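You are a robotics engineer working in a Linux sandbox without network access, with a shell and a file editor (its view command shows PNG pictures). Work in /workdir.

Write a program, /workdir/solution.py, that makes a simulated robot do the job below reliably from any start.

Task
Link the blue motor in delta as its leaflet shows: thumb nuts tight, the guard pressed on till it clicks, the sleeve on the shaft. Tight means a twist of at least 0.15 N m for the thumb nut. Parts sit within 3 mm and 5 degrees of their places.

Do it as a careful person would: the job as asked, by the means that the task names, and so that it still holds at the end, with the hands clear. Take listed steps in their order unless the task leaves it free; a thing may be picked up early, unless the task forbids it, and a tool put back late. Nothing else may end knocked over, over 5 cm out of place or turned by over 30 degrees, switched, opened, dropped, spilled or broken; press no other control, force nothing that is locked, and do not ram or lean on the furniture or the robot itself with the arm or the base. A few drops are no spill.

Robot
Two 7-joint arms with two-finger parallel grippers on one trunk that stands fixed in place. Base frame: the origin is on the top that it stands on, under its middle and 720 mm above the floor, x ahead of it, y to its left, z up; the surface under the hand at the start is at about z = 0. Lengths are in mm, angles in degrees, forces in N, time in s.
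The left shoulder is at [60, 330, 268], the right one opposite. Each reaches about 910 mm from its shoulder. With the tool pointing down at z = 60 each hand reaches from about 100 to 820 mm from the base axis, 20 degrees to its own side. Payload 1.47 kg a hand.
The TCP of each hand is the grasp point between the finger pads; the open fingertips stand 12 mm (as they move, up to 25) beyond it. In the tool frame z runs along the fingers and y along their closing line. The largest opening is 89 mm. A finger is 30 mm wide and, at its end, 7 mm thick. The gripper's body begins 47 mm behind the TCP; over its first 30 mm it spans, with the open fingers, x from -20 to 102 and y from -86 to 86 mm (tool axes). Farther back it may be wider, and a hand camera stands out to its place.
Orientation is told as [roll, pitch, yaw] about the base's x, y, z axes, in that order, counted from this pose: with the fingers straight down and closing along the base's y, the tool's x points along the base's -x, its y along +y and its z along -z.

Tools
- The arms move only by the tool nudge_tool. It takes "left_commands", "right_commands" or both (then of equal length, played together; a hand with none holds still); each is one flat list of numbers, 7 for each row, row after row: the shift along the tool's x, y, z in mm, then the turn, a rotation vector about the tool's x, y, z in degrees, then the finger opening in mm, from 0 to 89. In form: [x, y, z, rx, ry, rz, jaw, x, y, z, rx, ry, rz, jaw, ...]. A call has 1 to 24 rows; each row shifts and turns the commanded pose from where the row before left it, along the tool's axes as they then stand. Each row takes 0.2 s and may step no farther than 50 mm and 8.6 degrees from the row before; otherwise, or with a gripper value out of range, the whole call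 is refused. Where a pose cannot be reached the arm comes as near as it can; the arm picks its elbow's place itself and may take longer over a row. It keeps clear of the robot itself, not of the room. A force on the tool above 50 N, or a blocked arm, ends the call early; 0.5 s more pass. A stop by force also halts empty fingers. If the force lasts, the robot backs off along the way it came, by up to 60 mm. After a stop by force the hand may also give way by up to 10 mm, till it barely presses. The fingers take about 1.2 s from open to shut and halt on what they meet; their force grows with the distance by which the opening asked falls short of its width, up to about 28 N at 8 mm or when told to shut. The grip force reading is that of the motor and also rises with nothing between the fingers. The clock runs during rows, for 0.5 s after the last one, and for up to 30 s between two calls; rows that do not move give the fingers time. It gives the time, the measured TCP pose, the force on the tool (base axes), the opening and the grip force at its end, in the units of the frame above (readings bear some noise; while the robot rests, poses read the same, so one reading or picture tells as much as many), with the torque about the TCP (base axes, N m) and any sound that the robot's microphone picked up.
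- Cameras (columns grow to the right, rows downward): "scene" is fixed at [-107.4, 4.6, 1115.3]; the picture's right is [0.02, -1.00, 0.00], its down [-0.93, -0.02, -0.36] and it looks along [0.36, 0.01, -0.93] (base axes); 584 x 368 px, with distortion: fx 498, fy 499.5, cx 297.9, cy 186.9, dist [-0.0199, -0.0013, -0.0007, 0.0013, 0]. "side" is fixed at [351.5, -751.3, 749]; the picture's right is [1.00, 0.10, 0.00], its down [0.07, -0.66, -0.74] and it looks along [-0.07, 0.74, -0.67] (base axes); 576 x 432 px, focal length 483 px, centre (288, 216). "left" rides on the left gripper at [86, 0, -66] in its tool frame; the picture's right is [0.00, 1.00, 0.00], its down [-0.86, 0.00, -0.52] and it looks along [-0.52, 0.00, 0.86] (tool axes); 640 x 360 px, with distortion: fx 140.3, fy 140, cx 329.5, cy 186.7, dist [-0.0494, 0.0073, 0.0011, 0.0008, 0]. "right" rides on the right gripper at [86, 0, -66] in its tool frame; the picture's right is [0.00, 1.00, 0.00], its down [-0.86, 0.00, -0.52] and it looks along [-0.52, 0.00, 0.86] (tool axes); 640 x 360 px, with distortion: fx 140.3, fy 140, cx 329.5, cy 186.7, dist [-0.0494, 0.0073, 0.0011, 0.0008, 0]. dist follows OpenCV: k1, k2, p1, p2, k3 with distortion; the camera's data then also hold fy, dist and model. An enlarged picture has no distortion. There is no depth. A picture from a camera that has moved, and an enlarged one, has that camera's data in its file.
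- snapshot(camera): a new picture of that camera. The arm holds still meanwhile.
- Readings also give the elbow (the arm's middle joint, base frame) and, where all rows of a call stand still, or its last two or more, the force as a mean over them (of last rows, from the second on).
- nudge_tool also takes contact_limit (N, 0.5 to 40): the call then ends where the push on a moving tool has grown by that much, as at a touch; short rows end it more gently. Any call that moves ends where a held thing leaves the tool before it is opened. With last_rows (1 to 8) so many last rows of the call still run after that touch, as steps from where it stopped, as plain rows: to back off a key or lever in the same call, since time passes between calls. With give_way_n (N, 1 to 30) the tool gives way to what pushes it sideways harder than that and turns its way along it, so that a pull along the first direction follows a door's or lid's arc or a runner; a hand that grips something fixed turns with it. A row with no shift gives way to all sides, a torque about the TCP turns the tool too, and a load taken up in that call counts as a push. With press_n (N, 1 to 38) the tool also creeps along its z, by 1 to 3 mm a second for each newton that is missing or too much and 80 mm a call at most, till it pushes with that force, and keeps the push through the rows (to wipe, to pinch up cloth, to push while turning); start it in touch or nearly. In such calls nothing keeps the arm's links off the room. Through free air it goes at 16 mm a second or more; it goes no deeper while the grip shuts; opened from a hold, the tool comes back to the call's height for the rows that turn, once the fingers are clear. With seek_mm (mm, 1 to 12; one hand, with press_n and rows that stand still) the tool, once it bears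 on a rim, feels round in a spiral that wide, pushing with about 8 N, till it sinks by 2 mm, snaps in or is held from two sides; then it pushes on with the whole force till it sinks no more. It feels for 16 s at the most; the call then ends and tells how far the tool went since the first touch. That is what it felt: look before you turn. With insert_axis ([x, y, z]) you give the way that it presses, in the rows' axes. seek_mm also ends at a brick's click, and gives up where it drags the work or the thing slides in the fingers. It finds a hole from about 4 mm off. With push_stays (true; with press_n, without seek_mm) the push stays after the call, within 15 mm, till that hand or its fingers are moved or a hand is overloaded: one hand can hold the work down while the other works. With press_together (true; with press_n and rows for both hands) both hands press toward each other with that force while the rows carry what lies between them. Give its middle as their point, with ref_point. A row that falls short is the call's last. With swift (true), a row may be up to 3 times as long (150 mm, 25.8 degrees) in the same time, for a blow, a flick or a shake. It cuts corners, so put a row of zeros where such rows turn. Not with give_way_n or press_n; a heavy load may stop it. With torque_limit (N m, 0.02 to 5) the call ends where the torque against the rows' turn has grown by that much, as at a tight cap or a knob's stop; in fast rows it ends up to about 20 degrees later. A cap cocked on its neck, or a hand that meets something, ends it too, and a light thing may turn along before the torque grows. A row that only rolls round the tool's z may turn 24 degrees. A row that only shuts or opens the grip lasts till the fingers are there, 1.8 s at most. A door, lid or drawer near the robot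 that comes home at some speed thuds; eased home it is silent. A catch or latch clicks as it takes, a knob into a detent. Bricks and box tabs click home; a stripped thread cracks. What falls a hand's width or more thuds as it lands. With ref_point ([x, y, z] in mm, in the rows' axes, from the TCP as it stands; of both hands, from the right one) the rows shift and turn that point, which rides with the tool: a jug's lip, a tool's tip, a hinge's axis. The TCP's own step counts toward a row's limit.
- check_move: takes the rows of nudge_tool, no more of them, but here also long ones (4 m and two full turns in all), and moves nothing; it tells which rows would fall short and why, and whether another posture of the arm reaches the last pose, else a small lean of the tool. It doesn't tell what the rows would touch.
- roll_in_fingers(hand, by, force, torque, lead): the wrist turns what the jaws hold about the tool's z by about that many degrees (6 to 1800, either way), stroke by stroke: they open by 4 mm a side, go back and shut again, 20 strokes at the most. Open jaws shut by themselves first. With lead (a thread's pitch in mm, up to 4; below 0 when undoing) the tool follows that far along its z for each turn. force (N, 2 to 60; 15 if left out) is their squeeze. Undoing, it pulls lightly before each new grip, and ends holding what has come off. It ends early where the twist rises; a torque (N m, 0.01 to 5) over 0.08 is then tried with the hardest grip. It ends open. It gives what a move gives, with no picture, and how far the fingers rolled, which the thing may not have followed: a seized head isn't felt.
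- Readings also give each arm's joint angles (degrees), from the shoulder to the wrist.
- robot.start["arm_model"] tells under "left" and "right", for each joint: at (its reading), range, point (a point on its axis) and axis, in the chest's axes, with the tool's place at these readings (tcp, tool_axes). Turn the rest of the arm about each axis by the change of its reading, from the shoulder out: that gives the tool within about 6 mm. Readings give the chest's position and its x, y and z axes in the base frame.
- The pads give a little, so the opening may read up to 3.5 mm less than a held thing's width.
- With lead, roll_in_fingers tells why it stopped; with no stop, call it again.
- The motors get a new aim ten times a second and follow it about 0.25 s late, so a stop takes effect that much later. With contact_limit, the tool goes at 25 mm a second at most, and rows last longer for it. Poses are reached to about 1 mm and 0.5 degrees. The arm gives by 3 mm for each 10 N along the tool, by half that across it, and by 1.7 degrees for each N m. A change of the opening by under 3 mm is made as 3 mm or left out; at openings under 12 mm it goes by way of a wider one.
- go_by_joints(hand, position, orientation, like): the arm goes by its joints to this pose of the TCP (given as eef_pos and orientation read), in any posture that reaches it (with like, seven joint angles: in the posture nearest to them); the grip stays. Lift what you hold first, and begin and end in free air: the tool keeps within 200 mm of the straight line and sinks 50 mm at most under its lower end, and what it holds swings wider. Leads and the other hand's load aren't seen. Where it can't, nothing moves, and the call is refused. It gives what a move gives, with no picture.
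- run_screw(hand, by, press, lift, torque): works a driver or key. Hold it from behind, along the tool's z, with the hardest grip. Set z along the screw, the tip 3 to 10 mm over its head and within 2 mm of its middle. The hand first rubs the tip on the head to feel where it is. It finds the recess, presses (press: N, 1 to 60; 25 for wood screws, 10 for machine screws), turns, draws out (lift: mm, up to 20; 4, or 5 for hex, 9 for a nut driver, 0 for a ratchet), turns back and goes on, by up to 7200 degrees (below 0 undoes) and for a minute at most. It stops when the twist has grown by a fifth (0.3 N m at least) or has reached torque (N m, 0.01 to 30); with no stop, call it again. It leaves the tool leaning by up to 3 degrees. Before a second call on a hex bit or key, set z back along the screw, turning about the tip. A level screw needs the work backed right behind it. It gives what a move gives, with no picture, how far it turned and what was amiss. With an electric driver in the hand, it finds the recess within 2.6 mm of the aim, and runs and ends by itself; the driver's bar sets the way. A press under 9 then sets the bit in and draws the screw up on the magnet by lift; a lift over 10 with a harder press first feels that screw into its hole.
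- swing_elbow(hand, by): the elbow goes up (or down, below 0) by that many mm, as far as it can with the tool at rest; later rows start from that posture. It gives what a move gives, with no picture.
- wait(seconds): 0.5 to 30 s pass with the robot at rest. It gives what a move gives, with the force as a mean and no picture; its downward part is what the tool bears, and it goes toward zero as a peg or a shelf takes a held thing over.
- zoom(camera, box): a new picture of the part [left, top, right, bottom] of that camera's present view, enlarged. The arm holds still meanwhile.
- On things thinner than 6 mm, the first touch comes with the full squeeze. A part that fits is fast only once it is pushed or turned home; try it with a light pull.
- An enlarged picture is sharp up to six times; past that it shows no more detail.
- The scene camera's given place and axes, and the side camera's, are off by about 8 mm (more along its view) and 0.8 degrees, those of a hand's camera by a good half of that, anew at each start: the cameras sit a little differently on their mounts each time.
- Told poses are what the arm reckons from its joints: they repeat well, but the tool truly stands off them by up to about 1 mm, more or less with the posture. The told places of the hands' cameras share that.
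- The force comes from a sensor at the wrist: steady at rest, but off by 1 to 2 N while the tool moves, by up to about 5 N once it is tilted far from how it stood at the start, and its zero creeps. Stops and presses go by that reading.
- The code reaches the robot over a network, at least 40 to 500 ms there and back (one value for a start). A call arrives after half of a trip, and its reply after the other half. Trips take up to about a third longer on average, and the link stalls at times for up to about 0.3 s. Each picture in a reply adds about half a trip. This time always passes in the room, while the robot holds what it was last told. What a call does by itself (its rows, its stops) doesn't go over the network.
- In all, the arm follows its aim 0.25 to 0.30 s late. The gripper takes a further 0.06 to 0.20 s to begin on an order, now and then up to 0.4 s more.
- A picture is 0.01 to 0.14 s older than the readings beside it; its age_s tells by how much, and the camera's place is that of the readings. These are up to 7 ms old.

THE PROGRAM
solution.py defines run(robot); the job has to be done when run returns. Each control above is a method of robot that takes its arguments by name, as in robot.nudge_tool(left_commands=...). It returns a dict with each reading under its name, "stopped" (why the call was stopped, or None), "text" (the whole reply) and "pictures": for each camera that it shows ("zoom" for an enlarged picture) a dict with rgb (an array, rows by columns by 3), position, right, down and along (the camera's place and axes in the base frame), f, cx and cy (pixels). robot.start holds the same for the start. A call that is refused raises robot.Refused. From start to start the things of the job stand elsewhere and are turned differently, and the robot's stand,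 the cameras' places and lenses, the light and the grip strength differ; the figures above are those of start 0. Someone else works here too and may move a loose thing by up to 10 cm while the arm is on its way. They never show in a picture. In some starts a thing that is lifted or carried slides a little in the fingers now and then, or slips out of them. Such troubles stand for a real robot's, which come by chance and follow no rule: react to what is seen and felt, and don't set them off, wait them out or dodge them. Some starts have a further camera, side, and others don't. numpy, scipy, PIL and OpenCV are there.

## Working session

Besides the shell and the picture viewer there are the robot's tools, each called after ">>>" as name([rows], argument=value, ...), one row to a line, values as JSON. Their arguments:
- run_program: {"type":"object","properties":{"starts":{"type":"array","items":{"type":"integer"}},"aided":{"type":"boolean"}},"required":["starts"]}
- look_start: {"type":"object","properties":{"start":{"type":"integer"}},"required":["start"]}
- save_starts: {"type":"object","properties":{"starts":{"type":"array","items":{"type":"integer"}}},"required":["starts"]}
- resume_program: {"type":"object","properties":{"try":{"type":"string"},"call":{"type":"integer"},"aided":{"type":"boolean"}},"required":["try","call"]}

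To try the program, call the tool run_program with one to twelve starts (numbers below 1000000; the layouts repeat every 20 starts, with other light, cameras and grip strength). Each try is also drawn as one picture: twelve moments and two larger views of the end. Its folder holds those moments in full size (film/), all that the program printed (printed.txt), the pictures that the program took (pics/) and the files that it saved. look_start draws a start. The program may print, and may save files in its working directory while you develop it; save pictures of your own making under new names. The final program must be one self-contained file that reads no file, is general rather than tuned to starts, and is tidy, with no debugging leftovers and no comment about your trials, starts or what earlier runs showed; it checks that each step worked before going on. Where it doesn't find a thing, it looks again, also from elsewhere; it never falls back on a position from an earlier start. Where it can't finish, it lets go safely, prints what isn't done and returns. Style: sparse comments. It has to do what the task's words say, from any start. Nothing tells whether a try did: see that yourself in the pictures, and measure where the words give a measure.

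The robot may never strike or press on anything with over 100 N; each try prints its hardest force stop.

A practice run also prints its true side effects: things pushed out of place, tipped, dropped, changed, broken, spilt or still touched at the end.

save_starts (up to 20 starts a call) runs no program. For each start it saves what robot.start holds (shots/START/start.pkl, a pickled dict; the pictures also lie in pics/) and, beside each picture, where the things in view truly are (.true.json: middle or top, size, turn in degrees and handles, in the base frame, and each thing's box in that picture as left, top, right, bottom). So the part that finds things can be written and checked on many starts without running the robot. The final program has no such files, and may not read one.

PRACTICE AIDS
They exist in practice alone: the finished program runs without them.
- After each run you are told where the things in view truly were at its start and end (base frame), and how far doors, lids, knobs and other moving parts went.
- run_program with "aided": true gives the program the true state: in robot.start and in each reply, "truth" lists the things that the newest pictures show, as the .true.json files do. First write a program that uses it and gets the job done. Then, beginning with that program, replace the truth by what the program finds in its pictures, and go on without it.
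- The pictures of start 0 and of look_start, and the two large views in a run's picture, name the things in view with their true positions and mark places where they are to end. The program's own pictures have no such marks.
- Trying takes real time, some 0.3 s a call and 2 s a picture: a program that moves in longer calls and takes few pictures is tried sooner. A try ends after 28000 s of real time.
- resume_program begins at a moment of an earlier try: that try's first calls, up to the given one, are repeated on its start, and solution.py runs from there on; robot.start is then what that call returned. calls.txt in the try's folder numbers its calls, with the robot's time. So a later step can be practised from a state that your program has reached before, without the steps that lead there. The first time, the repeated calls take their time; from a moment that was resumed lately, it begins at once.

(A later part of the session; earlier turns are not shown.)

>>> run_program(starts=[0,1,2,3,5,7,8,9], aided=true)

```text
start 0: the program ran to its end; ended at 186 s after 195 calls; force stops 0; side effects: none; picture: runs/023_start0/film.png
truly, at the start (base frame, mm): blue strap link middle [236.0, -18.0, 15.0], turned -163.0 degrees; blue strap link middle [370.0, 404.0, 15.0], turned 176.0 degrees; blue strap link middle [296.0, 335.0, 15.0], turned -90.0 degrees; shaft sleeve middle [296.0, -212.0, 21.0], turned 89.0 degrees; thumb nut middle [232.0, 81.0, 21.0], turned -162.0 degrees; thumb nut middle [401.0, -308.0, 21.0], turned -60.0 degrees; thumb nut middle [503.0, -328.0, 12.0], turned -35.0 degrees; thumb nut middle [483.0, -156.0, 21.0], turned 115.0 degrees; thumb nut middle [360.0, -128.0, 21.0], turned -82.0 degrees; thumb nut middle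 [333.0, -317.0, 21.0], turned -107.0 degrees; clear guard middle [410.0, 285.0, 39.0], turned -90.0 degrees; blue motor middle [353.0, 52.0, 89.0], turned -90.0 degrees; motor kit board middle [358.0, 50.0, 7.0], turned -90.0 degrees; motor leaflet middle [616.0, 54.0, 133.0], turned -92.0 degrees
truly, at the end (base frame, mm): blue strap link middle [236.0, -18.0, 15.0], turned -163.0 degrees; blue strap link middle [370.0, 404.0, 15.0], turned 176.0 degrees; blue strap link middle [296.0, 335.0, 15.0], turned -90.0 degrees; shaft sleeve middle [353.0, -52.0, 77.0], turned 0.0 degrees; thumb nut middle [232.0, 81.0, 21.0], turned -162.0 degrees; thumb nut middle [401.0, -308.0, 21.0], turned -60.0 degrees; thumb nut middle [503.0, -328.0, 12.0], turned -35.0 degrees; thumb nut middle [483.0, -155.0, 21.0], turned 115.0 degrees; thumb nut middle [360.0, -128.0, 21.0], turned -82.0 degrees; thumb nut middle [333.0, -317.0, 21.0], turned -107.0 degrees; clear guard middle [410.0, 285.0, 39.0], turned -90.0 degrees
Done: the motor is linked in delta, with guard and sleeve on.

start 1: the program ran to its end; ended at 167 s after 187 calls; force stops 0; side effects: none; picture: runs/023_start1/film.png
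truly, at the start (base frame, mm): blue strap link middle [242.0, 0.0, 15.0], turned -124.0 degrees; blue strap link middle [379.0, 351.0, 15.0], turned 82.0 degrees; blue strap link middle [296.0, 285.0, 15.0], turned -90.0 degrees; shaft sleeve middle [296.0, -262.0, 21.0], turned 87.0 degrees; thumb nut middle [457.0, -295.0, 21.0], turned 113.0 degrees; thumb nut middle [371.0, -369.0, 21.0], turned 164.0 degrees; thumb nut middle [326.0, -157.0, 21.0], turned 127.0 degrees; thumb nut middle [476.0, 15.0, 21.0], turned 79.0 degrees; thumb nut middle [346.0, -271.0, 21.0], turned 175.0 degrees; thumb nut middle [428.0, -369.0, 21.0], turned 30.0 degrees; clear guard middle [452.0, 244.0, 39.0], turned -105.0 degrees; blue motor middle [353.0, 2.0, 89.0], turned -90.0 degrees; motor kit board middle [358.0, 0.0, 7.0], turned -90.0 degrees; motor leaflet middle [620.0, -61.0, 133.0], turned -90.0 degrees
truly, at the end (base frame, mm): blue strap link middle [242.0, 0.0, 15.0], turned -124.0 degrees; blue strap link middle [379.0, 351.0, 15.0], turned 82.0 degrees; blue strap link middle [296.0, 285.0, 15.0], turned -90.0 degrees; shaft sleeve middle [354.0, -102.0, 77.0], turned 0.0 degrees; thumb nut middle [457.0, -294.0, 21.0], turned 113.0 degrees; thumb nut middle [371.0, -369.0, 21.0], turned 164.0 degrees; thumb nut middle [326.0, -157.0, 21.0], turned 127.0 degrees; thumb nut middle [476.0, 16.0, 21.0], turned 79.0 degrees; thumb nut middle [346.0, -271.0, 21.0], turned 175.0 degrees; thumb nut middle [428.0, -369.0, 21.0], turned 30.0 degrees; clear guard middle [452.0, 245.0, 39.0], turned -105.0 degrees
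Done: the motor is linked in delta, with guard and sleeve on.

start 2: the program ran to its end; ended at 495 s after 445 calls; force stops 0; side effects: none; picture: runs/023_start2/film.png
truly, at the start (base frame, mm): blue strap link middle [235.0, -44.0, 15.0], turned 118.0 degrees; blue strap link middle [373.0, 278.0, 15.0], turned -96.0 degrees; blue strap link middle [296.0, 235.0, 15.0], turned -90.0 degrees; shaft sleeve middle [296.0, -312.0, 21.0], turned 86.0 degrees; thumb nut middle [250.0, -113.0, 21.0], turned 12.0 degrees; thumb nut middle [581.0, -289.0, 10.0], turned 53.0 degrees; thumb nut middle [419.0, -318.0, 21.0], turned 95.0 degrees; thumb nut middle [465.0, -65.0, 21.0], turned 155.0 degrees; thumb nut middle [374.0, -288.0, 21.0], turned 103.0 degrees; thumb nut middle [480.0, -397.0, 21.0], turned -16.0 degrees; clear guard middle [410.0, 185.0, 39.0], turned -90.0 degrees; blue motor middle [353.0, -48.0, 89.0], turned -90.0 degrees; spares board middle [422.0, -300.0, 705.0], turned -90.0 degrees; links middle [430.0, -222.0, 717.0], turned 0.0 degrees; motor leaflet middle [621.0, -7.0, 133.0], turned -87.0 degrees; motor kit board middle [358.0, -50.0, 7.0], turned -90.0 degrees
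truly, at the end (base frame, mm): blue strap link middle [235.0, -42.0, 15.0], turned 118.0 degrees; blue strap link middle [373.0, 280.0, 15.0], turned -96.0 degrees; blue strap link middle [296.0, 237.0, 15.0], turned -90.0 degrees; shaft sleeve middle [353.0, -131.0, 77.0], turned 0.0 degrees; thumb nut middle [250.0, -111.0, 21.0], turned 12.0 degrees; thumb nut middle [581.0, -289.0, 10.0], turned 53.0 degrees; thumb nut middle [419.0, -316.0, 21.0], turned 95.0 degrees; thumb nut middle [465.0, -63.0, 21.0], turned 155.0 degrees; thumb nut middle [374.0, -286.0, 21.0], turned 103.0 degrees; thumb nut middle [480.0, -395.0, 21.0], turned -16.0 degrees; clear guard middle [410.0, 187.0, 39.0], turned -90.0 degrees
Done: the motor is linked in delta, with guard and sleeve on.

start 3: the program ran to its end; ended at 174 s after 193 calls; force stops 0; side effects: none; picture: runs/023_start3/film.png
truly, at the start (base frame, mm): blue strap link middle [237.0, 131.0, 15.0], turned -6.0 degrees; blue strap link middle [246.0, 40.0, 15.0], turned 17.0 degrees; blue strap link middle [296.0, 285.0, 15.0], turned -90.0 degrees; shaft sleeve middle [296.0, -263.0, 21.0], turned 87.0 degrees; thumb nut middle [249.0, -103.0, 21.0], turned 144.0 degrees; thumb nut middle [379.0, -212.0, 21.0], turned -14.0 degrees; thumb nut middle [445.0, -282.0, 21.0], turned -21.0 degrees; thumb nut middle [453.0, 113.0, 21.0], turned -28.0 degrees; thumb nut middle [324.0, -337.0, 21.0], turned -10.0 degrees; thumb nut middle [354.0, -427.0, 10.0], turned 68.0 degrees; clear guard middle [410.0, 235.0, 39.0], turned -90.0 degrees; blue motor middle [353.0, 2.0, 89.0], turned -90.0 degrees; spares board middle [422.0, -250.0, 705.0], turned -90.0 degrees; motor kit board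 middle [358.0, 0.0, 7.0], turned -90.0 degrees; links middle [430.0, -172.0, 717.0], turned 0.0 degrees; motor leaflet middle [626.0, -82.0, 133.0], turned -91.0 degrees
truly, at the end (base frame, mm): blue strap link middle [237.0, 131.0, 15.0], turned -6.0 degrees; blue strap link middle [246.0, 40.0, 15.0], turned 17.0 degrees; blue strap link middle [296.0, 285.0, 15.0], turned -90.0 degrees; shaft sleeve middle [353.0, -102.0, 77.0], turned 0.0 degrees; thumb nut middle [249.0, -103.0, 21.0], turned 144.0 degrees; thumb nut middle [379.0, -212.0, 21.0], turned -14.0 degrees; thumb nut middle [445.0, -282.0, 21.0], turned -21.0 degrees; thumb nut middle [453.0, 113.0, 21.0], turned -28.0 degrees; thumb nut middle [324.0, -337.0, 21.0], turned -10.0 degrees; thumb nut middle [354.0, -427.0, 10.0], turned 68.0 degrees; clear guard middle [410.0, 235.0, 39.0], turned -90.0 degrees
Done: the motor is linked in delta, with guard and sleeve on.

start 5: the program ran to its end; ended at 216 s after 218 calls; force stops 0; side effects: none; picture: runs/023_start5/film.png
truly, at the start (base frame, mm): blue strap link middle [288.0, 132.0, 15.0], turned -21.0 degrees; blue strap link middle [219.0, 282.0, 15.0], turned 36.0 degrees; blue strap link middle [196.0, 235.0, 15.0], turned -90.0 degrees; shaft sleeve middle [196.0, -313.0, 21.0], turned 88.0 degrees; thumb nut middle [379.0, -412.0, 21.0], turned -127.0 degrees; thumb nut middle [237.0, -270.0, 21.0], turned 167.0 degrees; thumb nut middle [138.0, -155.0, 21.0], turned 87.0 degrees; thumb nut middle [368.0, -126.0, 21.0], turned 162.0 degrees; thumb nut middle [306.0, -328.0, 21.0], turned -22.0 degrees; thumb nut middle [251.0, -433.0, 12.0], turned -178.0 degrees; clear guard middle [363.0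, 236.0, 39.0], turned -176.0 degrees; blue motor middle [253.0, -48.0, 89.0], turned -90.0 degrees; motor leaflet middle [517.0, -120.0, 133.0], turned -86.0 degrees; spares board middle [322.0, -300.0, 705.0], turned -90.0 degrees; links middle [330.0, -222.0, 717.0], turned 0.0 degrees; motor kit board middle [258.0, -50.0, 7.0], turned -90.0 degrees
truly, at the end (base frame, mm): blue strap link middle [288.0, 132.0, 15.0], turned -21.0 degrees; blue strap link middle [219.0, 282.0, 15.0], turned 36.0 degrees; blue strap link middle [196.0, 235.0, 15.0], turned -90.0 degrees; shaft sleeve middle [252.0, -154.0, 77.0], turned 0.0 degrees; thumb nut middle [379.0, -412.0, 21.0], turned -127.0 degrees; thumb nut middle [237.0, -270.0, 21.0], turned 167.0 degrees; thumb nut middle [138.0, -155.0, 21.0], turned 87.0 degrees; thumb nut middle [368.0, -126.0, 21.0], turned 162.0 degrees; thumb nut middle [306.0, -328.0, 21.0], turned -22.0 degrees; thumb nut middle [251.0, -433.0, 12.0], turned -178.0 degrees; clear guard middle [363.0, 236.0, 39.0], turned -176.0 degrees
Done: the motor is linked in delta, with guard and sleeve on.

start 7: the program ran to its end; ended at 1142 s after 1033 calls; force stops 0; side effects: none; picture: runs/023_start7/film.png
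truly, at the start (base frame, mm): blue strap link middle [172.0, 142.0, 13.0], turned 60.0 degrees; blue strap link middle [170.0, 223.0, 8.0], turned 180.0 degrees; blue strap link middle [203.0, 467.0, 15.0], turned 119.0 degrees; shaft sleeve middle [246.0, -163.0, 21.0], turned 86.0 degrees; thumb nut middle [429.0, -159.0, 21.0], turned -32.0 degrees; thumb nut middle [297.0, -88.0, 21.0], turned -122.0 degrees; thumb nut middle [297.0, -45.0, 21.0], turned 171.0 degrees; thumb nut middle [396.0, -90.0, 21.0], turned 74.0 degrees; thumb nut middle [338.0, -94.0, 21.0], turned 117.0 degrees; thumb nut middle [330.0, -227.0, 21.0], turned 28.0 degrees; clear guard middle [376.0, 351.0, 39.0], turned 35.0 degrees; blue motor middle [303.0, 102.0, 89.0], turned -90.0 degrees; motor kit board middle [308.0, 100.0, 7.0], turned -90.0 degrees; motor leaflet middle [567.0, 115.0, 133.0], turned -90.0 degrees
truly, at the end (base frame, mm): blue strap link middle [171.0, 143.0, 13.0], turned 61.0 degrees; blue strap link middle [170.0, 223.0, 8.0], turned 180.0 degrees; blue strap link middle [203.0, 468.0, 15.0], turned 119.0 degrees; shaft sleeve middle [339.0, 4.0, 20.0], turned 143.0 degrees; thumb nut middle [429.0, -158.0, 21.0], turned -32.0 degrees; thumb nut middle [297.0, -87.0, 21.0], turned -122.0 degrees; thumb nut middle [297.0, -44.0, 21.0], turned 171.0 degrees; thumb nut middle [396.0, -89.0, 21.0], turned 74.0 degrees; thumb nut middle [338.0, -93.0, 21.0], turned 117.0 degrees; thumb nut middle [330.0, -226.0, 21.0], turned 28.0 degrees; clear guard middle [376.0, 352.0, 39.0], turned 35.0 degrees
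Stopped: no further sleeve can be found and taken up
Not done: shaft sleeve

start 8: the program ran to its end; ended at 244 s after 232 calls; force stops 0; side effects: none; picture: runs/023_start8/film.png
truly, at the start (base frame, mm): blue strap link middle [254.0, 360.0, 15.0], turned -169.0 degrees; blue strap link middle [217.0, 229.0, 15.0], turned 7.0 degrees; blue strap link middle [196.0, 285.0, 15.0], turned -90.0 degrees; shaft sleeve middle [196.0, -263.0, 21.0], turned 88.0 degrees; thumb nut middle [371.0, -353.0, 21.0], turned -43.0 degrees; thumb nut middle [288.0, -399.0, 10.0], turned -9.0 degrees; thumb nut middle [241.0, -395.0, 10.0], turned -2.0 degrees; thumb nut middle [293.0, -165.0, 21.0], turned 144.0 degrees; thumb nut middle [325.0, -331.0, 21.0], turned -91.0 degrees; thumb nut middle [279.0, -249.0, 21.0], turned -70.0 degrees; clear guard middle [310.0, 235.0, 39.0], turned -90.0 degrees; blue motor middle [253.0, 2.0, 89.0], turned -90.0 degrees; motor leaflet middle [516.0, 22.0, 133.0], turned -86.0 degrees; motor kit board middle [258.0, 0.0, 7.0], turned -90.0 degrees
truly, at the end (base frame, mm): blue strap link middle [254.0, 360.0, 15.0], turned -169.0 degrees; blue strap link middle [217.0, 229.0, 15.0], turned 7.0 degrees; blue strap link middle [196.0, 285.0, 15.0], turned -90.0 degrees; shaft sleeve middle [247.0, -104.0, 77.0], turned -2.0 degrees; thumb nut middle [371.0, -353.0, 21.0], turned -43.0 degrees; thumb nut middle [288.0, -399.0, 10.0], turned -9.0 degrees; thumb nut middle [241.0, -395.0, 10.0], turned -2.0 degrees; thumb nut middle [293.0, -165.0, 21.0], turned 144.0 degrees; thumb nut middle [325.0, -331.0, 21.0], turned -91.0 degrees; thumb nut middle [279.0, -249.0, 21.0], turned -70.0 degrees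; clear guard middle [310.0, 235.0, 39.0], turned -90.0 degrees
Done: the motor is linked in delta, with guard and sleeve on.

start 9: the program ran to its end; ended at 311 s after 218 calls; force stops 0; side effects: none; picture: runs/023_start9/film.png
truly, at the start (base frame, mm): blue strap link middle [218.0, 287.0, 15.0], turned -1.0 degrees; blue strap link middle [129.0, 23.0, 15.0], turned -13.0 degrees; blue strap link middle [196.0, 235.0, 15.0], turned -90.0 degrees; shaft sleeve middle [196.0, -313.0, 21.0], turned 88.0 degrees; thumb nut middle [144.0, -146.0, 21.0], turned 173.0 degrees; thumb nut middle [237.0, -400.0, 21.0], turned -89.0 degrees; thumb nut middle [147.0, -201.0, 21.0], turned -43.0 degrees; thumb nut middle [419.0, 54.0, 10.0], turned -95.0 degrees; thumb nut middle [218.0, -200.0, 21.0], turned 144.0 degrees; thumb nut middle [270.0, -232.0, 21.0], turned -153.0 degrees; clear guard middle [323.0, 214.0, 39.0], turned 5.0 degrees; blue motor middle [253.0, -48.0, 89.0], turned -90.0 degrees; motor leaflet middle [528.0, -50.0, 133.0], turned -90.0 degrees; motor kit board middle [258.0, -50.0, 7.0], turned -90.0 degrees
truly, at the end (base frame, mm): blue strap link middle [218.0, 287.0, 15.0], turned -1.0 degrees; blue strap link middle [129.0, 23.0, 15.0], turned -13.0 degrees; blue strap link middle [196.0, 235.0, 15.0], turned -90.0 degrees; shaft sleeve middle [252.0, -154.0, 77.0], turned 0.0 degrees; thumb nut middle [144.0, -146.0, 21.0], turned 173.0 degrees; thumb nut middle [237.0, -400.0, 21.0], turned -89.0 degrees; thumb nut middle [147.0, -201.0, 21.0], turned -43.0 degrees; thumb nut middle [419.0, 54.0, 10.0], turned -95.0 degrees; thumb nut middle [218.0, -200.0, 21.0], turned 144.0 degrees; thumb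 nut middle [270.0, -232.0, 21.0], turned -153.0 degrees; clear guard middle [323.0, 214.0, 39.0], turned 5.0 degrees
Done: the motor is linked in delta, with guard and sleeve on.
```

```bash
cd /workdir; ls src dev runs | head -100; wc -l src/*.py; for s in 0 1 2 3 5 7 8 9; do echo "== $s"; grep -E "BIAS|insert|lay_on|push_home|WARN|press_n" runs/023_start$s/log.txt | cut -c1-220 | head -40; done
```

```text
dev:
ba.py
ba2.py
base.py
base2.py
build.sh
cal.pkl
cal.py
cal2.pkl
cal2.py
cams006.pkl
cover.py
cover1.txt
dims.py
ed.py
evalzoom.py
exp_push.py
held.py
held2.py
ik.py
layouts.py
leaf.py
leaf2.py
leaf3.py
leaf4.py
lg.sh
merits.py
mont.py
mot.pkl
mot.py
plan.py
plan2.py
plan3.py
prof.py
rectv.py
sheet.py
show.py
show2.py
sol.py
stud.py
viz.py

runs:
002_start0
003_start0
005_start0
006_start0
007_start0
008_start0
009_start0
010_start0
011_start0
012_start15
012_start7
013_start11
013_start13
013_start14
013_start17
013_start18
013_start2
013_start4
013_start8
014_start9
015_start0
015_start1
015_start19
015_start5
016_start0
016_start1
016_start2
016_start3
017_start0
017_start1
017_start2
017_start3
018_start10
018_start11
018_start13
018_start14
018_start2
018_start3
018_start4
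018_start5
018_start6
018_start7
018_start8
018_start9
019_start13
020_start10
020_start12
020_start13
020_start14
020_start15
020_start16
020_start17
020_start18
020_start19
020_start4
020_start6
020_start7
   81 src/a_geom.py
   74 src/b_view.py
  395 src/c_fit.py
  249 src/d_arm.py
  289 src/e_room.py
  323 src/f_bench.py
  375 src/g_job.py
  100 src/harness.py
   27 src/t_collect.py
    1 src/t_full.py
   33 src/t_geo.py
    6 src/t_quick.py
   24 src/t_reach.py
   12 src/t_sleeve.py
 1989 total
== 0
BIAS 2.6 4.5
  #159 t=141.5 r n=5 [352.7, -66.8, 98.5] [-0.1, 6.0, -90.6] F [0.2, -1.0, 0.1] Tz 0.01 o 21.8 q 39 -4 1 147 8 34 -56 ez 564 {'press_n': 8, 'seek_mm': 4} {'stopped': 'stopped in row 5 (right hand): it sank and bears agai
insert -> True off [-0.46 -0.12 -3.27] load [ 0.1 -1.2  0.1]
lay_on -> touch at 0.8
lay_on -> touch at -1.3
  #177 t=168.8 r n=20 [353.8, -88.3, 97.0] [0.7, -13.8, 88.6] F [-2.6, -34.9, 10.6] Tz 0.06 o 0.0 q 33 -8 3 152 24 30 107 ez 565 {'press_n': 38}  ('L', [355.1, 200.7, 96.9], [0.0, 16.5, 2.1])
push_home -> True [354.   65.  156.3] z[0. 0. 1.] x-0.4 sleeve [ 1.9 -0.3  1. ] z[ 0.03 -0.    1.  ] x-1.1
== 1
BIAS -2.6 4.5
  #151 t=127.0 r n=5 [353.5, -114.3, 98.4] [0.3, -0.7, 89.7] F [0.6, -0.8, -0.1] Tz 0.0 o 22.1 q 31 -8 5 149 2 38 124 ez 565 {'press_n': 8, 'seek_mm': 4} {'stopped': 'stopped in row 5 (right hand): it sank and bears agai
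insert -> True off [0.19 1.96 3.47] load [ 0.3 -0.7  0.1]
lay_on -> touch at 0.7
lay_on -> touch at -1.4
  #169 t=151.2 r n=20 [354.1, -138.1, 96.4] [0.4, -13.8, 88.9] F [-0.9, -36.2, 8.3] Tz 0.0 o 0.0 q 29 -12 -0 157 24 32 100 ez 565 {'press_n': 38}  ('L', [354.1, 151.3, 96.0], [-0.6, 16.2, 3.6])
push_home -> True [353.5  15.6 156.1] z[0. 0. 1.] x-0.1 sleeve [ 2.6 -0.6  2.5] z[-0.01 -0.01  1.  ] x2.4
== 2
BIAS -2.6 -4.5
  #153 t=137.5 r n=5 [352.9, -179.2, 99.6] [0.4, 5.7, 89.7] F [-0.8, -1.0, -0.2] Tz 0.01 o 22.1 q 26 -12 4 153 -6 43 124 ez 566 {'press_n': 8, 'seek_mm': 4} {'stopped': 'stopped in row 5 (right hand): it sank and bears a
  #154 t=142.2 r n=20 [352.9, -178.5, 99.4] [0.6, 5.8, 89.5] F [-0.5, -7.4, 2.0] Tz 0.03 o 22.1 q 26 -12 4 152 -6 43 124 ez 566 {'press_n': 8}  
insert -> True off [ -0.39 -15.49   1.86] load [-0.7 -7.6  2. ]
lay_on -> touch at 0.3
lay_on -> touch at 3.6
  #173 t=169.7 r n=20 [352.2, -183.0, 95.9] [0.4, -13.7, 88.9] F [-1.4, -37.1, 7.0] Tz 0.17 o 0.0 q 23 -17 -1 160 23 34 94 ez 564 {'press_n': 38}  ('L', [355.5, 102.3, 95.0], [-0.6, 16.4, 2.5])
look_for_dropped WARN
push_home -> WARN [352.5 -32.6 155. ] z[-0.  0.  1.] x-0.5 sleeve [ 91.3 -27.1 -75.4] z[ 1. -0. -0.] x-90.0
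finish_part -> WARN
  #237 t=245.2 r n=20 [351.6, -175.9, 94.3] [0.5, -5.4, 89.3] F [1.1, -6.8, -3.9] Tz -0.01 o 21.4 q 25 -14 1 157 9 35 109 ez 565 {'press_n': 8}  
insert -> True off [ -1.05 -13.13  -2.83] load [ 0.4 -7.5 -3.9]
lay_on -> touch at 0.5
lay_on -> touch at 3.5
  #256 t=271.6 r n=20 [351.9, -176.6, 94.5] [0.3, -13.7, 88.7] F [-1.1, -36.9, 7.8] Tz 0.17 o 0.0 q 25 -16 -2 160 23 33 95 ez 564 {'press_n': 38}  ('L', [354.6, 108.7, 94.8], [-1.0, 15.8, 2.5])
look_for_dropped WARN
push_home -> WARN [352.  -26.2 154.9] z[-0.  0.  1.] x-0.6 sleeve [  81.7   15.6 -112.4] z[ 1. -0.  0.] x90.0
finish_part -> WARN
  #327 t=355.2 r n=20 [350.4, -162.0, 97.2] [0.5, -3.4, 89.2] F [0.0, -8.0, 0.2] Tz 0.0 o 21.1 q 30 -14 -2 156 5 37 116 ez 565 {'press_n': 8}  
insert -> True off [ -0.37 -10.22  -1.77] load [-0.4 -8.6  0.2]
lay_on -> touch at 0.8
lay_on -> touch at 3.0
  #346 t=381.5 r n=20 [349.7, -169.8, 95.2] [0.3, -13.8, 88.6] F [-3.9, -36.1, 9.2] Tz 0.2 o 0.0 q 24 -16 0 160 24 33 96 ez 564 {'press_n': 38}  ('L', [353.7, 115.4, 95.1], [-0.5, 16.8, 2.3])
look_for_dropped WARN
push_home -> WARN [352.7 -19.6 155.1] z[-0.  0.  1.] x-0.2 sleeve [ 89.  -30.6 -53.3] z[-0.   -0.93 -0.37] x180.0
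finish_part -> WARN
  #409 t=452.3 r n=5 [352.9, -148.1, 98.0] [0.2, 1.3, 89.7] F [0.7, -0.8, 0.4] Tz 0.01 o 21.4 q 31 -10 1 152 -1 39 124 ez 566 {'press_n': 8, 'seek_mm': 4} {'stopped': 'stopped in row 5 (right hand): it sank and bears aga
insert -> True off [-0.59  0.14  0.89] load [ 0.  -1.3  0.5]
lay_on -> touch at 0.5
lay_on -> touch at -1.9
  #427 t=477.2 r n=20 [354.2, -166.7, 95.8] [0.2, -13.6, 88.9] F [-0.2, -37.6, 6.6] Tz 0.04 o 0.0 q 24 -15 1 159 24 33 96 ez 565 {'press_n': 38}  ('L', [354.5, 122.5, 95.2], [-0.8, 18.0, 2.1])
push_home -> True [353.9 -13.2 155.1] z[-0.  0.  1.] x-0.2 sleeve [2.3 0.3 1.6] z[0.02 0.   1.  ] x1.0
== 3
BIAS -2.6 -4.5
  #157 t=133.2 r n=5 [353.6, -115.1, 99.2] [0.8, 0.6, 90.5] F [0.0, -0.7, -0.2] Tz 0.0 o 21.9 q 36 -7 0 148 0 40 126 ez 565 {'press_n': 8, 'seek_mm': 4} {'stopped': 'stopped in row 5 (right hand): it sank and bears again
insert -> True off [1.02 0.26 2.71] load [ 0.  -0.7  0. ]
lay_on -> touch at 0.4
lay_on -> touch at -1.3
  #175 t=157.9 r n=20 [352.7, -138.4, 96.4] [0.4, -13.7, 89.2] F [-1.6, -37.2, 8.5] Tz 0.04 o 0.0 q 29 -13 -0 157 24 32 100 ez 565 {'press_n': 38}  ('L', [351.4, 151.0, 95.9], [-0.5, 16.6, 2.8])
push_home -> True [352.   15.3 155.7] z[0. 0. 1.] x0.3 sleeve [2.6 0.2 1.7] z[ 0.03 -0.    1.  ] x4.3
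== 5
BIAS -2.6 -4.5
  #183 t=171.3 r n=5 [253.8, -162.9, 98.8] [0.2, 5.2, -90.1] F [-0.6, -1.0, 0.5] Tz -0.01 o 21.8 q 39 -35 -0 172 6 40 -56 ez 538 {'press_n': 8, 'seek_mm': 4} {'stopped': 'stopped in row 5 (right hand): it sank and bears 
insert -> True off [ 0.49 -0.34  1.1 ] load [ 0.  -0.6  0.6]
lay_on -> touch at 0.5
lay_on -> touch at -2.0
  #201 t=199.3 r n=20 [252.2, -190.3, 96.1] [0.3, -13.8, 89.5] F [-2.8, -35.9, 11.5] Tz 0.01 o 0.0 q 1 -48 34 175 49 53 84 ez 496 {'press_n': 38}  ('L', [254.1, 99.7, 95.0], [1.1, 14.7, 4.8])
push_home -> True [253.7 -36.  155.6] z[0. 0. 1.] x-0.2 sleeve [3.2 0.5 2.9] z[ 0. -0.  1.] x2.3
== 7
BIAS -2.6 4.5
  #148 t=150.4 r n=5 [302.0, -31.6, 100.4] [0.0, 0.5, -90.7] F [0.8, -1.5, -0.3] Tz 0.02 o 21.8 q 49 -4 2 145 1 39 -39 ez 564 {'press_n': 8, 'seek_mm': 4} {'stopped': 'stopped in row 5 (right hand): it sank and bears aga
  #149 t=155.1 r n=20 [302.1, -31.3, 100.4] [-0.1, 0.4, -90.7] F [0.2, -4.6, 1.5] Tz 0.03 o 21.8 q 49 -4 2 145 1 39 -39 ez 564 {'press_n': 8}  
insert -> WARN off [ -0.36 -37.17  -0.21] load [0. 0. 0.]
  #158 t=169.2 r n=5 [302.0, -31.0, 100.1] [-0.2, 0.6, -90.7] F [0.8, -0.9, -0.2] Tz 0.0 o 21.8 q 48 -4 2 145 1 39 -39 ez 564 {'press_n': 8, 'seek_mm': 4} {'stopped': 'stopped in row 5 (right hand): it sank and bears aga
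  #159 t=174.1 r n=20 [302.1, -30.5, 100.0] [-0.4, 0.5, -90.8] F [-0.7, -7.5, 3.0] Tz 0.04 o 21.8 q 48 -4 2 145 1 39 -39 ez 564 {'press_n': 8}  
insert -> WARN off [ -0.36 -36.57  -0.11] load [0. 0. 0.]
  #169 t=188.9 r n=5 [302.8, -29.4, 99.7] [-1.1, 1.1, -90.3] F [0.0, -1.6, -0.3] Tz 0.01 o 21.8 q 48 -4 3 145 3 39 -41 ez 564 {'press_n': 8, 'seek_mm': 4} {'stopped': 'stopped in row 5 (right hand): it sank and bears aga
  #170 t=193.7 r n=20 [302.8, -28.6, 99.6] [-1.2, 1.0, -90.4] F [-0.6, -4.7, 1.2] Tz 0.02 o 21.8 q 48 -3 3 144 3 39 -41 ez 564 {'press_n': 8}  
insert -> True off [  1.34 -17.37   2.29] load [-0.7 -4.6  1.2]
lay_on -> touch at -0.5
lay_on -> touch at 4.5
  #188 t=224.1 r n=20 [302.1, -35.0, 96.4] [0.8, -13.6, 89.2] F [-2.1, -35.6, 14.4] Tz 0.22 o 0.0 q 48 -8 1 154 22 27 120 ez 566 {'press_n': 38}  ('L', [302.1, 249.9, 96.9], [-0.4, 14.3, 0.7])
look_for_dropped WARN
push_home -> WARN [302.1 114.8 156.1] z[-0.  0.  1.] x-0.2 sleeve [100.3  38.9 -70.1] z[-0.   -0.98  0.19] x180.0
finish_part -> WARN
approach -> WARN no grasp
look_again WARN sleeve [338.42   4.16  21.07]
approach -> WARN no grasp
look_again WARN sleeve [338.99   4.15  20.97]
approach -> WARN no grasp
look_again WARN sleeve [339.11   4.27  20.97]
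approach -> WARN no grasp
look_again WARN sleeve [339.35   3.99  20.97]
approach -> WARN no grasp
look_again WARN sleeve [337.86   5.76  19.83]
approach -> WARN no grasp
look_again WARN sleeve [339.5    4.81  19.83]
approach -> WARN no grasp
look_again WARN sleeve [339.22   4.44  19.83]
approach -> WARN no grasp
look_again WARN sleeve [338.9    3.92  19.83]
== 8
BIAS -2.6 -4.5
  #194 t=195.8 r n=5 [249.0, -113.8, 100.1] [-1.0, 5.2, -90.8] F [-3.9, -0.3, 0.2] Tz -0.03 o 21.6 q 48 -26 -1 166 6 37 -48 ez 554 {'press_n': 8, 'seek_mm': 4} {'stopped': 'stopped in row 5 (right hand): it sank and bear
insert -> True off [-3.36  0.11  0.9 ] load [-3.5 -0.1  0.3]
lay_on -> touch at -0.6
lay_on -> touch at -0.7
  #212 t=225.2 r n=20 [251.1, -140.3, 96.3] [0.5, -13.6, 89.3] F [0.7, -37.1, 12.2] Tz -0.05 o 0.0 q 37 -34 4 174 23 34 112 ez 540 {'press_n': 38}  ('L', [252.1, 149.4, 96.7], [0.6, 14.0, 3.4])
push_home -> True [252.5  13.7 156.2] z[0. 0. 1.] x-0.1 sleeve [2.2 5.4 3.2] z[0.01 0.02 1.  ] x-1.0
== 9
BIAS -2.6 -4.5
  #183 t=253.5 r n=5 [253.4, -165.0, 99.8] [0.4, 1.1, 90.1] F [0.3, -0.7, 0.3] Tz 0.0 o 22.1 q 36 -31 6 168 4 44 128 ez 545 {'press_n': 8, 'seek_mm': 4} {'stopped': 'stopped in row 5 (right hand): it sank and bears again
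insert -> True off [0.58 0.01 1.2 ] load [ 0.1 -0.8  0. ]
lay_on -> touch at 1.3
lay_on -> touch at -2.0
  #201 t=287.1 r n=20 [252.4, -190.0, 97.3] [0.1, -13.6, 89.3] F [-1.0, -34.6, 10.7] Tz 0.01 o 0.0 q 1 -49 34 175 49 53 84 ez 495 {'press_n': 38}  ('L', [252.5, 99.0, 96.1], [0.4, 12.9, 4.2])
push_home -> True [252.8 -36.7 156.4] z[0. 0. 1.] x-0.0 sleeve [2.8 0.2 1.9] z[-0.01 -0.    1.  ] x2.3
```

```bash
cd /workdir; cat src/g_job.py
```

```text
# ---------------------------------------------------------------- the job

STEPS = [(f'link {number + 1}', 'link', shift(0, y, 0)) for number, y in enumerate((-40, 0, 40))] \
    + [(f'thumb nut {number + 1}', 'nut', shift(x, y, 1.6)) for number, (x, y) in enumerate(STUDS)] \
    + [('guard', 'guard', shift(z=-5.8)), ('shaft sleeve', 'sleeve', SHAFT_TIP @ shift(z=-28.3))]
# How far from its seat a part is lined up, and how far from it it goes by a push alone.
OFFER = {'link': 19, 'nut': 17, 'guard': 42, 'sleeve': 38}
PUSHED = {'link': 0, 'nut': 6.2, 'guard': 0, 'sleeve': 0}
# How far short of that a part may stop and count as started.
SLACK = {'link': 2.6, 'nut': 2.6, 'sleeve': 19}
STROKE = 144
TIGHT = 0.25


class Job(Bench):
    def __init__(self, robot):
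        super().__init__(robot)
        self.steps = list(STEPS)

    def work(self):
        self.get_ready()
        self.search(collections.Counter(kind for _, kind, _ in STEPS), LOOKOUTS[2:6])
        while self.steps:
            name, kind, seat = self.steps[0]
            if not any(self.attempt(kind, seat) for _ in range(20)):
                raise Unfinished(f'the {name} could not be fitted')
            self.assembly += [solid.moved(seat) for solid in MODELS[kind]]
            self.steps.pop(0)
            self.wanted, self.least_merit = {kind for _, kind, _ in self.steps}, SURE

    def attempt(self, kind, seat):
        """One go at fetching such a part and fitting it, or at laying it out better."""
        if not self.search({kind: 1}, LOOKOUTS):
            if self.least_merit == LIKELY:
                raise Unfinished(f'no further {kind} can be found and taken up')
            self.least_merit = LIKELY
            self.parts = [part for part in self.parts if part.kind != kind]
            self.look_over_plate(self.arms)
            return False
        parts = sorted((part for part in self.parts if part.kind == kind and part.failures < 4),
                       key=lambda part: (part.failures, part.tilt > 5))
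        parts = [part for part in parts if part.centre[2] > 150] or parts
        if kind == 'guard' and parts[0].centre[2] < 150:
            self.look_at_plate(self.nearest_arms(parts[0].centre))
        arm = self.fetch(parts, seat)
        if arm is None:
            return False
        return self.install(arm, seat) or kind == 'nut' and self.tighten_left_nut(seat)

    def install(self, arm, seat):
        for tries in range(3):
            tool = self.line_up(arm, seat)
            if tool is None:
                break
            if self.insert(arm, tool, seat, tries):
                return self.finish_part(arm, seat)
        if arm.opening < 9:
            self.look_for_dropped(arm)
        else:
            self.put_down(arm, seat)
        return False

    def fetch(self, parts, seat):
        """Takes up the handiest of the parts; returns the arm that holds it, or None."""
        seen_by = seen_from = None
        for rounds in range(4):
            grasp = self.approach(parts, seat)
            if grasp is None:
                self.look_again(parts[0])
                return None
            if seen_by is grasp.arm and (gap(seen_from, grasp.hover) < 15 or rounds == 3):
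                return grasp.arm if self.pick(grasp) else None
            if not self.recheck(grasp.arm, grasp.part):
                return None
            seen_by, seen_from, parts = grasp.arm, grasp.hover, [grasp.part]
        return None

    def approach(self, parts, seat):
        """Brings a hand over the best grasp that its arm can reach and leave again."""
        refused = []
        for _, grasp in itertools.islice(grasps(self.arms, parts, self.motor @ seat, self.room), 900):
            if any(other.arm is grasp.arm and other.part is grasp.part
                   and norm(rotvec(inv(other.tool) @ grasp.tool)) < 11 for other in refused):
                continue
            grasp.arm.jaw = grasp.hold.opening
            out = shift(z=max(0, 225 - grasp.hover[2, 3])) @ grasp.hover
            if self.go(grasp.arm, grasp.hover, [grasp.tool, grasp.hover, out]):
                return grasp
            refused.append(grasp)
            if len(refused) > 40:
                break
        return None

    def pick(self, grasp):
        arm, part = grasp.arm, grasp.part
        near = frame(14 * unit((grasp.hover - grasp.tool)[:3, 3])) @ grasp.tool
        if arm.touch(near, step=10) and (arm.touch(grasp.tool) or gap(arm.pose, grasp.tool) < 2):
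            arm.ease()
            taken = Grasp(arm, part, grasp.hold, arm.pose)
            arm.grip(0)
            if arm.holds(grasp.hold.width) and (part.centre[2] < 150
                                                or arm.pulls_free(shift(z=14) @ arm.aim)):
                self.parts.remove(part)
                arm.grasp = taken
                arm.leave(shift(z=5) @ arm.aim, grasp.hover)
                if self.sight_held(arm):
                    return True
                self.look_for_dropped(arm)
                return False
            arm.grip(grasp.hold.opening)
        arm.leave(grasp.hover)
        part.failures += 1
        part.missed.append(grasp.tool)
        return False

    def look_for_dropped(self, arm):
        arm.grasp, arm.jaw = None, 60
        place = arm.pose[:3, 3] * (1, 1, 0) + 20 * Z
        arm.leave(shift(z=max(20, 230 - arm.aim[2, 3])) @ arm.aim)
        self.notice(arm.zoom(place, 400), place, 220)
        if norm((place - self.motor[:3, 3])[:2]) < 200:
            self.look_over_plate([arm] + self.arms)

    def put_down(self, arm, seat):
        """Lays the held part on a free spot, turned so that it is easier to fit from there."""
        grasp, room = arm.grasp, self.room()
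        ways = releases(grasp)[:2] or [(0, frame(-grasp.part.pose[:3, 3] * (1, 1, 0)) @ grasp.tool)]
        options = []
        for spot, (cost, low), yaw in itertools.product(self.free_spots(arm), ways,
                                                        range(0, 360, 45)):
            over = middle(grasp.kind, low @ grasp.held) * (1, 1, 0)
            tool = frame(spot) @ turn(Z, yaw) @ frame(-over) @ low
            way = [shift(z=1) @ tool, frame(60 * unit(Z - tool[:3, 2])) @ tool]
            cost += room.strain(arm, tool) + room.passage(way, grasp.hold.opening)
            if cost < np.inf:
                options.append((cost, tool, way[1], Part(grasp.kind, resting(
                    grasp.kind, tool @ grasp.held, spot[2]))))
        options = sorted(options, key=lambda option: option[0])[:12]
        options.sort(key=lambda option: option[0] + next(
            grasps(self.arms, [option[3]], self.motor @ seat, self.room), [20])[0])
        for _, tool, hover, part in options:
            if self.go(arm, hover, [tool]):
                arm.touch(shift(z=10) @ tool, step=10)
                arm.touch(shift(z=-0.5) @ tool, 4, 2)
                arm.ease()
                arm.grip(grasp.hold.opening)
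                arm.grasp = None
                arm.leave(hover)
                self.parts.append(part)
                return
            if arm.opening < 9:
                return self.look_for_dropped(arm)
        raise Unfinished(f'there is no place to put the {grasp.kind} down')

    def free_spots(self, arm):
        """A few roomy places within easy reach, on the board or the bench beside it."""
        points = apply(self.motor, lattice(range(-90, 261, 25), range(-345, 331, 25), [BOARD + 15]))
        spare = Room(self.fixtures() + self.loose()).clearance(points, 120)
        reach = norm((points - arm.shoulder)[:, :2], axis=1)
        worth = np.minimum(spare, 100 + spare / 6) - np.maximum(0, np.abs(reach - 420) - 100) / 2 \
            - norm(points - arm.pose[:3, 3], axis=1) / 25
        found = []
        for point in points[np.argsort(-worth)]:
            floors = self.floors(point)
            if len(floors) == 1 and all(norm((point - other)[:2]) > 120 for other in found):
                found.append(np.array([*point[:2], floors[0]]))
                if len(found) == 3:
                    break
        return found

    def line_up(self, arm, seat):
        """Holds the part before its seat, by sight; returns the tool pose that seats it."""
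        kind, tool = arm.grasp.kind, None
        for _ in range(4):
            before, place = tool, self.motor @ seat
            ways = seatings(arm.grasp, place @ shift(z=PUSHED[kind]), self.room())
            if before is not None:
                ways.sort(key=lambda way: norm(rotvec(inv(before) @ way[1])) // 8)
            for _, tool in ways[:4]:
                offer = frame((OFFER[kind] - PUSHED[kind]) * place[:3, 2]) @ tool
                if self.go(arm, offer, [tool]):
                    break
                if arm.opening < 9:
                    return None
            else:
                return None
            if before is not None and gap(before, tool) < 2:
                return tool
            if not self.sight_held(arm):
                return None
            if kind == 'sleeve':
                self.sight_shaft(arm)
            elif kind != 'guard':
                self.sight_motor(arm)
        return None

    def sight_shaft(self, arm):
        tip = self.motor @ SHAFT_TIP
        view = arm.zoom(tip[:3, 3], 90)
        pose, share = track(SHAFT, tip, view, 4, (3, 0, 0, 0, 0, 0),
                            scene=[(SLEEVE, arm.pose @ arm.grasp.held)])
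        if share > 0.5 and gap(pose, tip) < 5:
            self.motor = frame((pose - tip)[:3, 3]) @ self.motor

    def insert(self, arm, tool, seat, tries):
        """Pushes the lined-up part home, feeling for the way in if it catches."""
        kind, out, offer = arm.grasp.kind, (self.motor @ seat)[:3, 2], arm.aim

        def short():
            return (arm.pose - tool)[:3, 3] @ out

        arm.touch(frame(-2 * out) @ tool, 5, 2.5)
        if kind == 'guard':
            home = short() < 9 and self.snap_on(arm, -out, tries)
        else:
            if short() > SLACK[kind] and arm.opening > 9:
                arm.press(-out, 8, seek_mm=4)
            if kind == 'sleeve' and 4 < short() < 26 and arm.opening > 9:
                arm.press(-out, 8, 4, 1.5)
            aside = norm((arm.pose - tool)[:3, 3] - short() * out)
            home = -3.5 < short() < SLACK[kind] and aside < 5
        if home and arm.opening > 9:
            return True
        if not arm.pulls_free(frame(max(0, (offer - arm.pose)[:3, 3] @ out) * out) @ arm.pose):
            return True
        arm.leave(offer)
        return False

    def snap_on(self, arm, way, tries):
        for seek in ({}, {'seek_mm': 3})[bool(tries):]:
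            arm.press(way, 38, 3, **seek)
            if any(sound in arm.heard for sound in ('snap', 'click')):
                return True
        return False

    def finish_part(self, arm, seat):
        """Lets go of the seated part, tightens it if it is a nut, and checks how it sits."""
        grasp, place = arm.grasp, self.motor @ seat
        centred = norm(grasp.held[:2, 3]) < 2 and angle(grasp.held[:3, 2], -Z) < 3
        turned = self.stroke(arm, 0) if grasp.kind == 'nut' and centred else 0
        arm.ease()
        arm.grip(round(grasp.hold.width + 6.5))
        arm.grasp, done = None, True
        if grasp.kind == 'sleeve':
            return self.push_home(arm, seat)
        if grasp.kind == 'nut':
            axis = (place[:3, 3] + (arm.pose @ grasp.held)[:3, 3]) / 2
            done = self.tighten(arm, np.array([*axis[:2], place[2, 3] + 40]), turned)
        arm.leave(shift(z=25) @ arm.aim)
        arm.jaw = 45
        arm.move(shift(z=25) @ arm.aim)
        if grasp.kind == 'link':
            done = self.link_lies_at(place, arm)
        if not done:
            self.look_over_plate([arm] + self.arms)
        return done

    def link_lies_at(self, place, arm):
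        view, scene = arm.zoom(middle('link', place), 90), [(self.assembly, self.motor)]
        pose, seated = track(LINK, place, view, 5, (2, 2, 0.5, 0, 0, 1), scene=scene)
        _, loose = track(LINK, place, view, 12, scene=scene)
        return gap(pose, place) < 5.5 and seated > max(0.5, loose - 0.15)

    def lay_on(self, arm, point, way, back):
        """Sets the shut fingertips against what lies near the point; returns their tool pose there."""
        arm.jaw = 0
        for lean in (15, 5, 25):
            tool = pusher(point, way, lean)
            if self.travel(arm, frame(-back * way) @ tool, [tool]):
                arm.touch(frame(25 * way) @ tool, 3.5)
                if arm.stopped:
                    return tool
                break
        raise Unfinished('the motor could not be held')

    def push_home(self, arm, seat):
        """Pushes on the sleeve's end while the other hand backs the motor, which would slide."""
        helper, way = self.arms[0], self.motor[:3, 1]
        arm.leave(shift(z=50) @ arm.aim)
        rear = self.lay_on(helper, apply(self.motor, MOTOR_REAR), -way, 25)
        end = self.lay_on(arm, apply(self.motor @ seat, (0, 0, 32.7)), way, 36)
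        for _ in range(3):
            arm.press(way, 38, 4, 2)
            helper.read(arm.reply)
            yielded = (helper.pose - rear)[:3, 3] @ way
            short = (end - arm.pose)[:3, 3] @ way + yielded
            if short < 2:
                break
        for hand, back in ((arm, -way), (helper, way)):
            hand.leave(frame(20 * back) @ hand.pose)
        self.motor = frame(yielded * way) @ self.motor
        place = self.motor @ seat
        arm.jaw = 60
        arm.move(shift(z=45) @ arm.aim, frame(30 * way + 45 * Z) @ arm.aim)
        pose, share = track(SLEEVE, place, arm.zoom(middle('sleeve', place), 90), 8)
        if share < 0.5:
            self.look_for_dropped(arm)
        elif short > 3:
            raise Unfinished('the sleeve does not go home')
        return share > 0.5

    def stroke(self, arm, turned):
        """Turns the gripped nut as far as the wrist goes or till it bites; returns how far."""
        before, degrees = arm.wound, max(24, arm.wound + STROKE)
        sink = degrees / 360 + (0.8 if turned < 400 else 0)
        arm.roll(degrees, 24 if turned < 1650 else 12, sink, torque_limit=0.15)
        return before - arm.wound

    def tighten(self, arm, station, turned):
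        """Screws the nut under that point down, regripping, till the twist is high enough."""
        def upright(rise=0):
            return pointing_down(station + rise * Z, bearing(arm.aim))

        if angle(arm.aim[:3, 2], -Z) > 5 or gap(arm.aim, upright()) > 6:
            arm.leave(frame(35 * unit(Z - arm.aim[:3, 2])) @ arm.aim)
            if not (self.go(arm, upright(30)) and arm.touch(upright())):
                return False
        for _ in range(16):
            arm.move(upright())
            arm.roll(arm.wound - STROKE)
            arm.move(upright())
            idle = arm.twist
            arm.grip(0)
            if not arm.holds(20.5):
                break
            turned += self.stroke(arm, turned)
            station[:2] += 0.7 * (arm.pose[:2, 3] - station[:2])
            peak = abs(arm.twist - idle)
            for _ in range(8 if arm.stopped or peak > 0.08 else 0):
                if peak > TIGHT or arm.wound < -STROKE - 18:
                    break
                arm.roll(6)
                peak = max(peak, abs(arm.twist - idle))
            arm.grip(27)
            if peak > np.interp(turned, (2000, 3000), (TIGHT, 0.175)):
                return True
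        arm.grip(27)
        return False

    def tighten_left_nut(self, seat):
        """Tightens a nut that has stayed on the stud; false if there is none."""
        arm = self.look_at_plate(self.nearest_arms(self.motor[:3, 3]))
        place, scene = self.motor @ seat, [(self.assembly, self.motor)]
        view = arm.zoom(middle('nut', place), 90)
        pose, _ = track(NUT, place @ shift(z=5), view, 4, (1, 1, 4, 0, 0, 0), scene=scene)
        if merit('nut', pose, view, scene) < LIKELY:
            return False
        self.parts = [part for part in self.parts if gap(part.pose, pose) > 14]
        arm.jaw = 29
        done = self.tighten(arm, np.array([*pose[:2, 3], place[2, 3] + 40]), 0)
        arm.leave(shift(z=40) @ arm.aim)
        if not done:
            self.parts.append(Part('nut', pose))
        return done

    def stand_clear(self):
        for arm in self.arms:
            if arm.grasp and arm.opening > 9:
                self.put_down(arm, np.eye(4))
        for arm in sorted(self.arms, key=lambda arm: arm.parked):
            if not arm.parked:
                self.park(arm)


def run(robot):
    job = Job(robot)
    for task in (job.work, job.stand_clear):
        try:
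            task()
        except (Unfinished, robot.Refused) as reason:
            print(f'Stopped: {reason}')
    if job.steps:
        print('Not done: ' + ', '.join(name for name, _, _ in job.steps))
    else:
        print('Done: the motor is linked in delta, with guard and sleeve on.')
```

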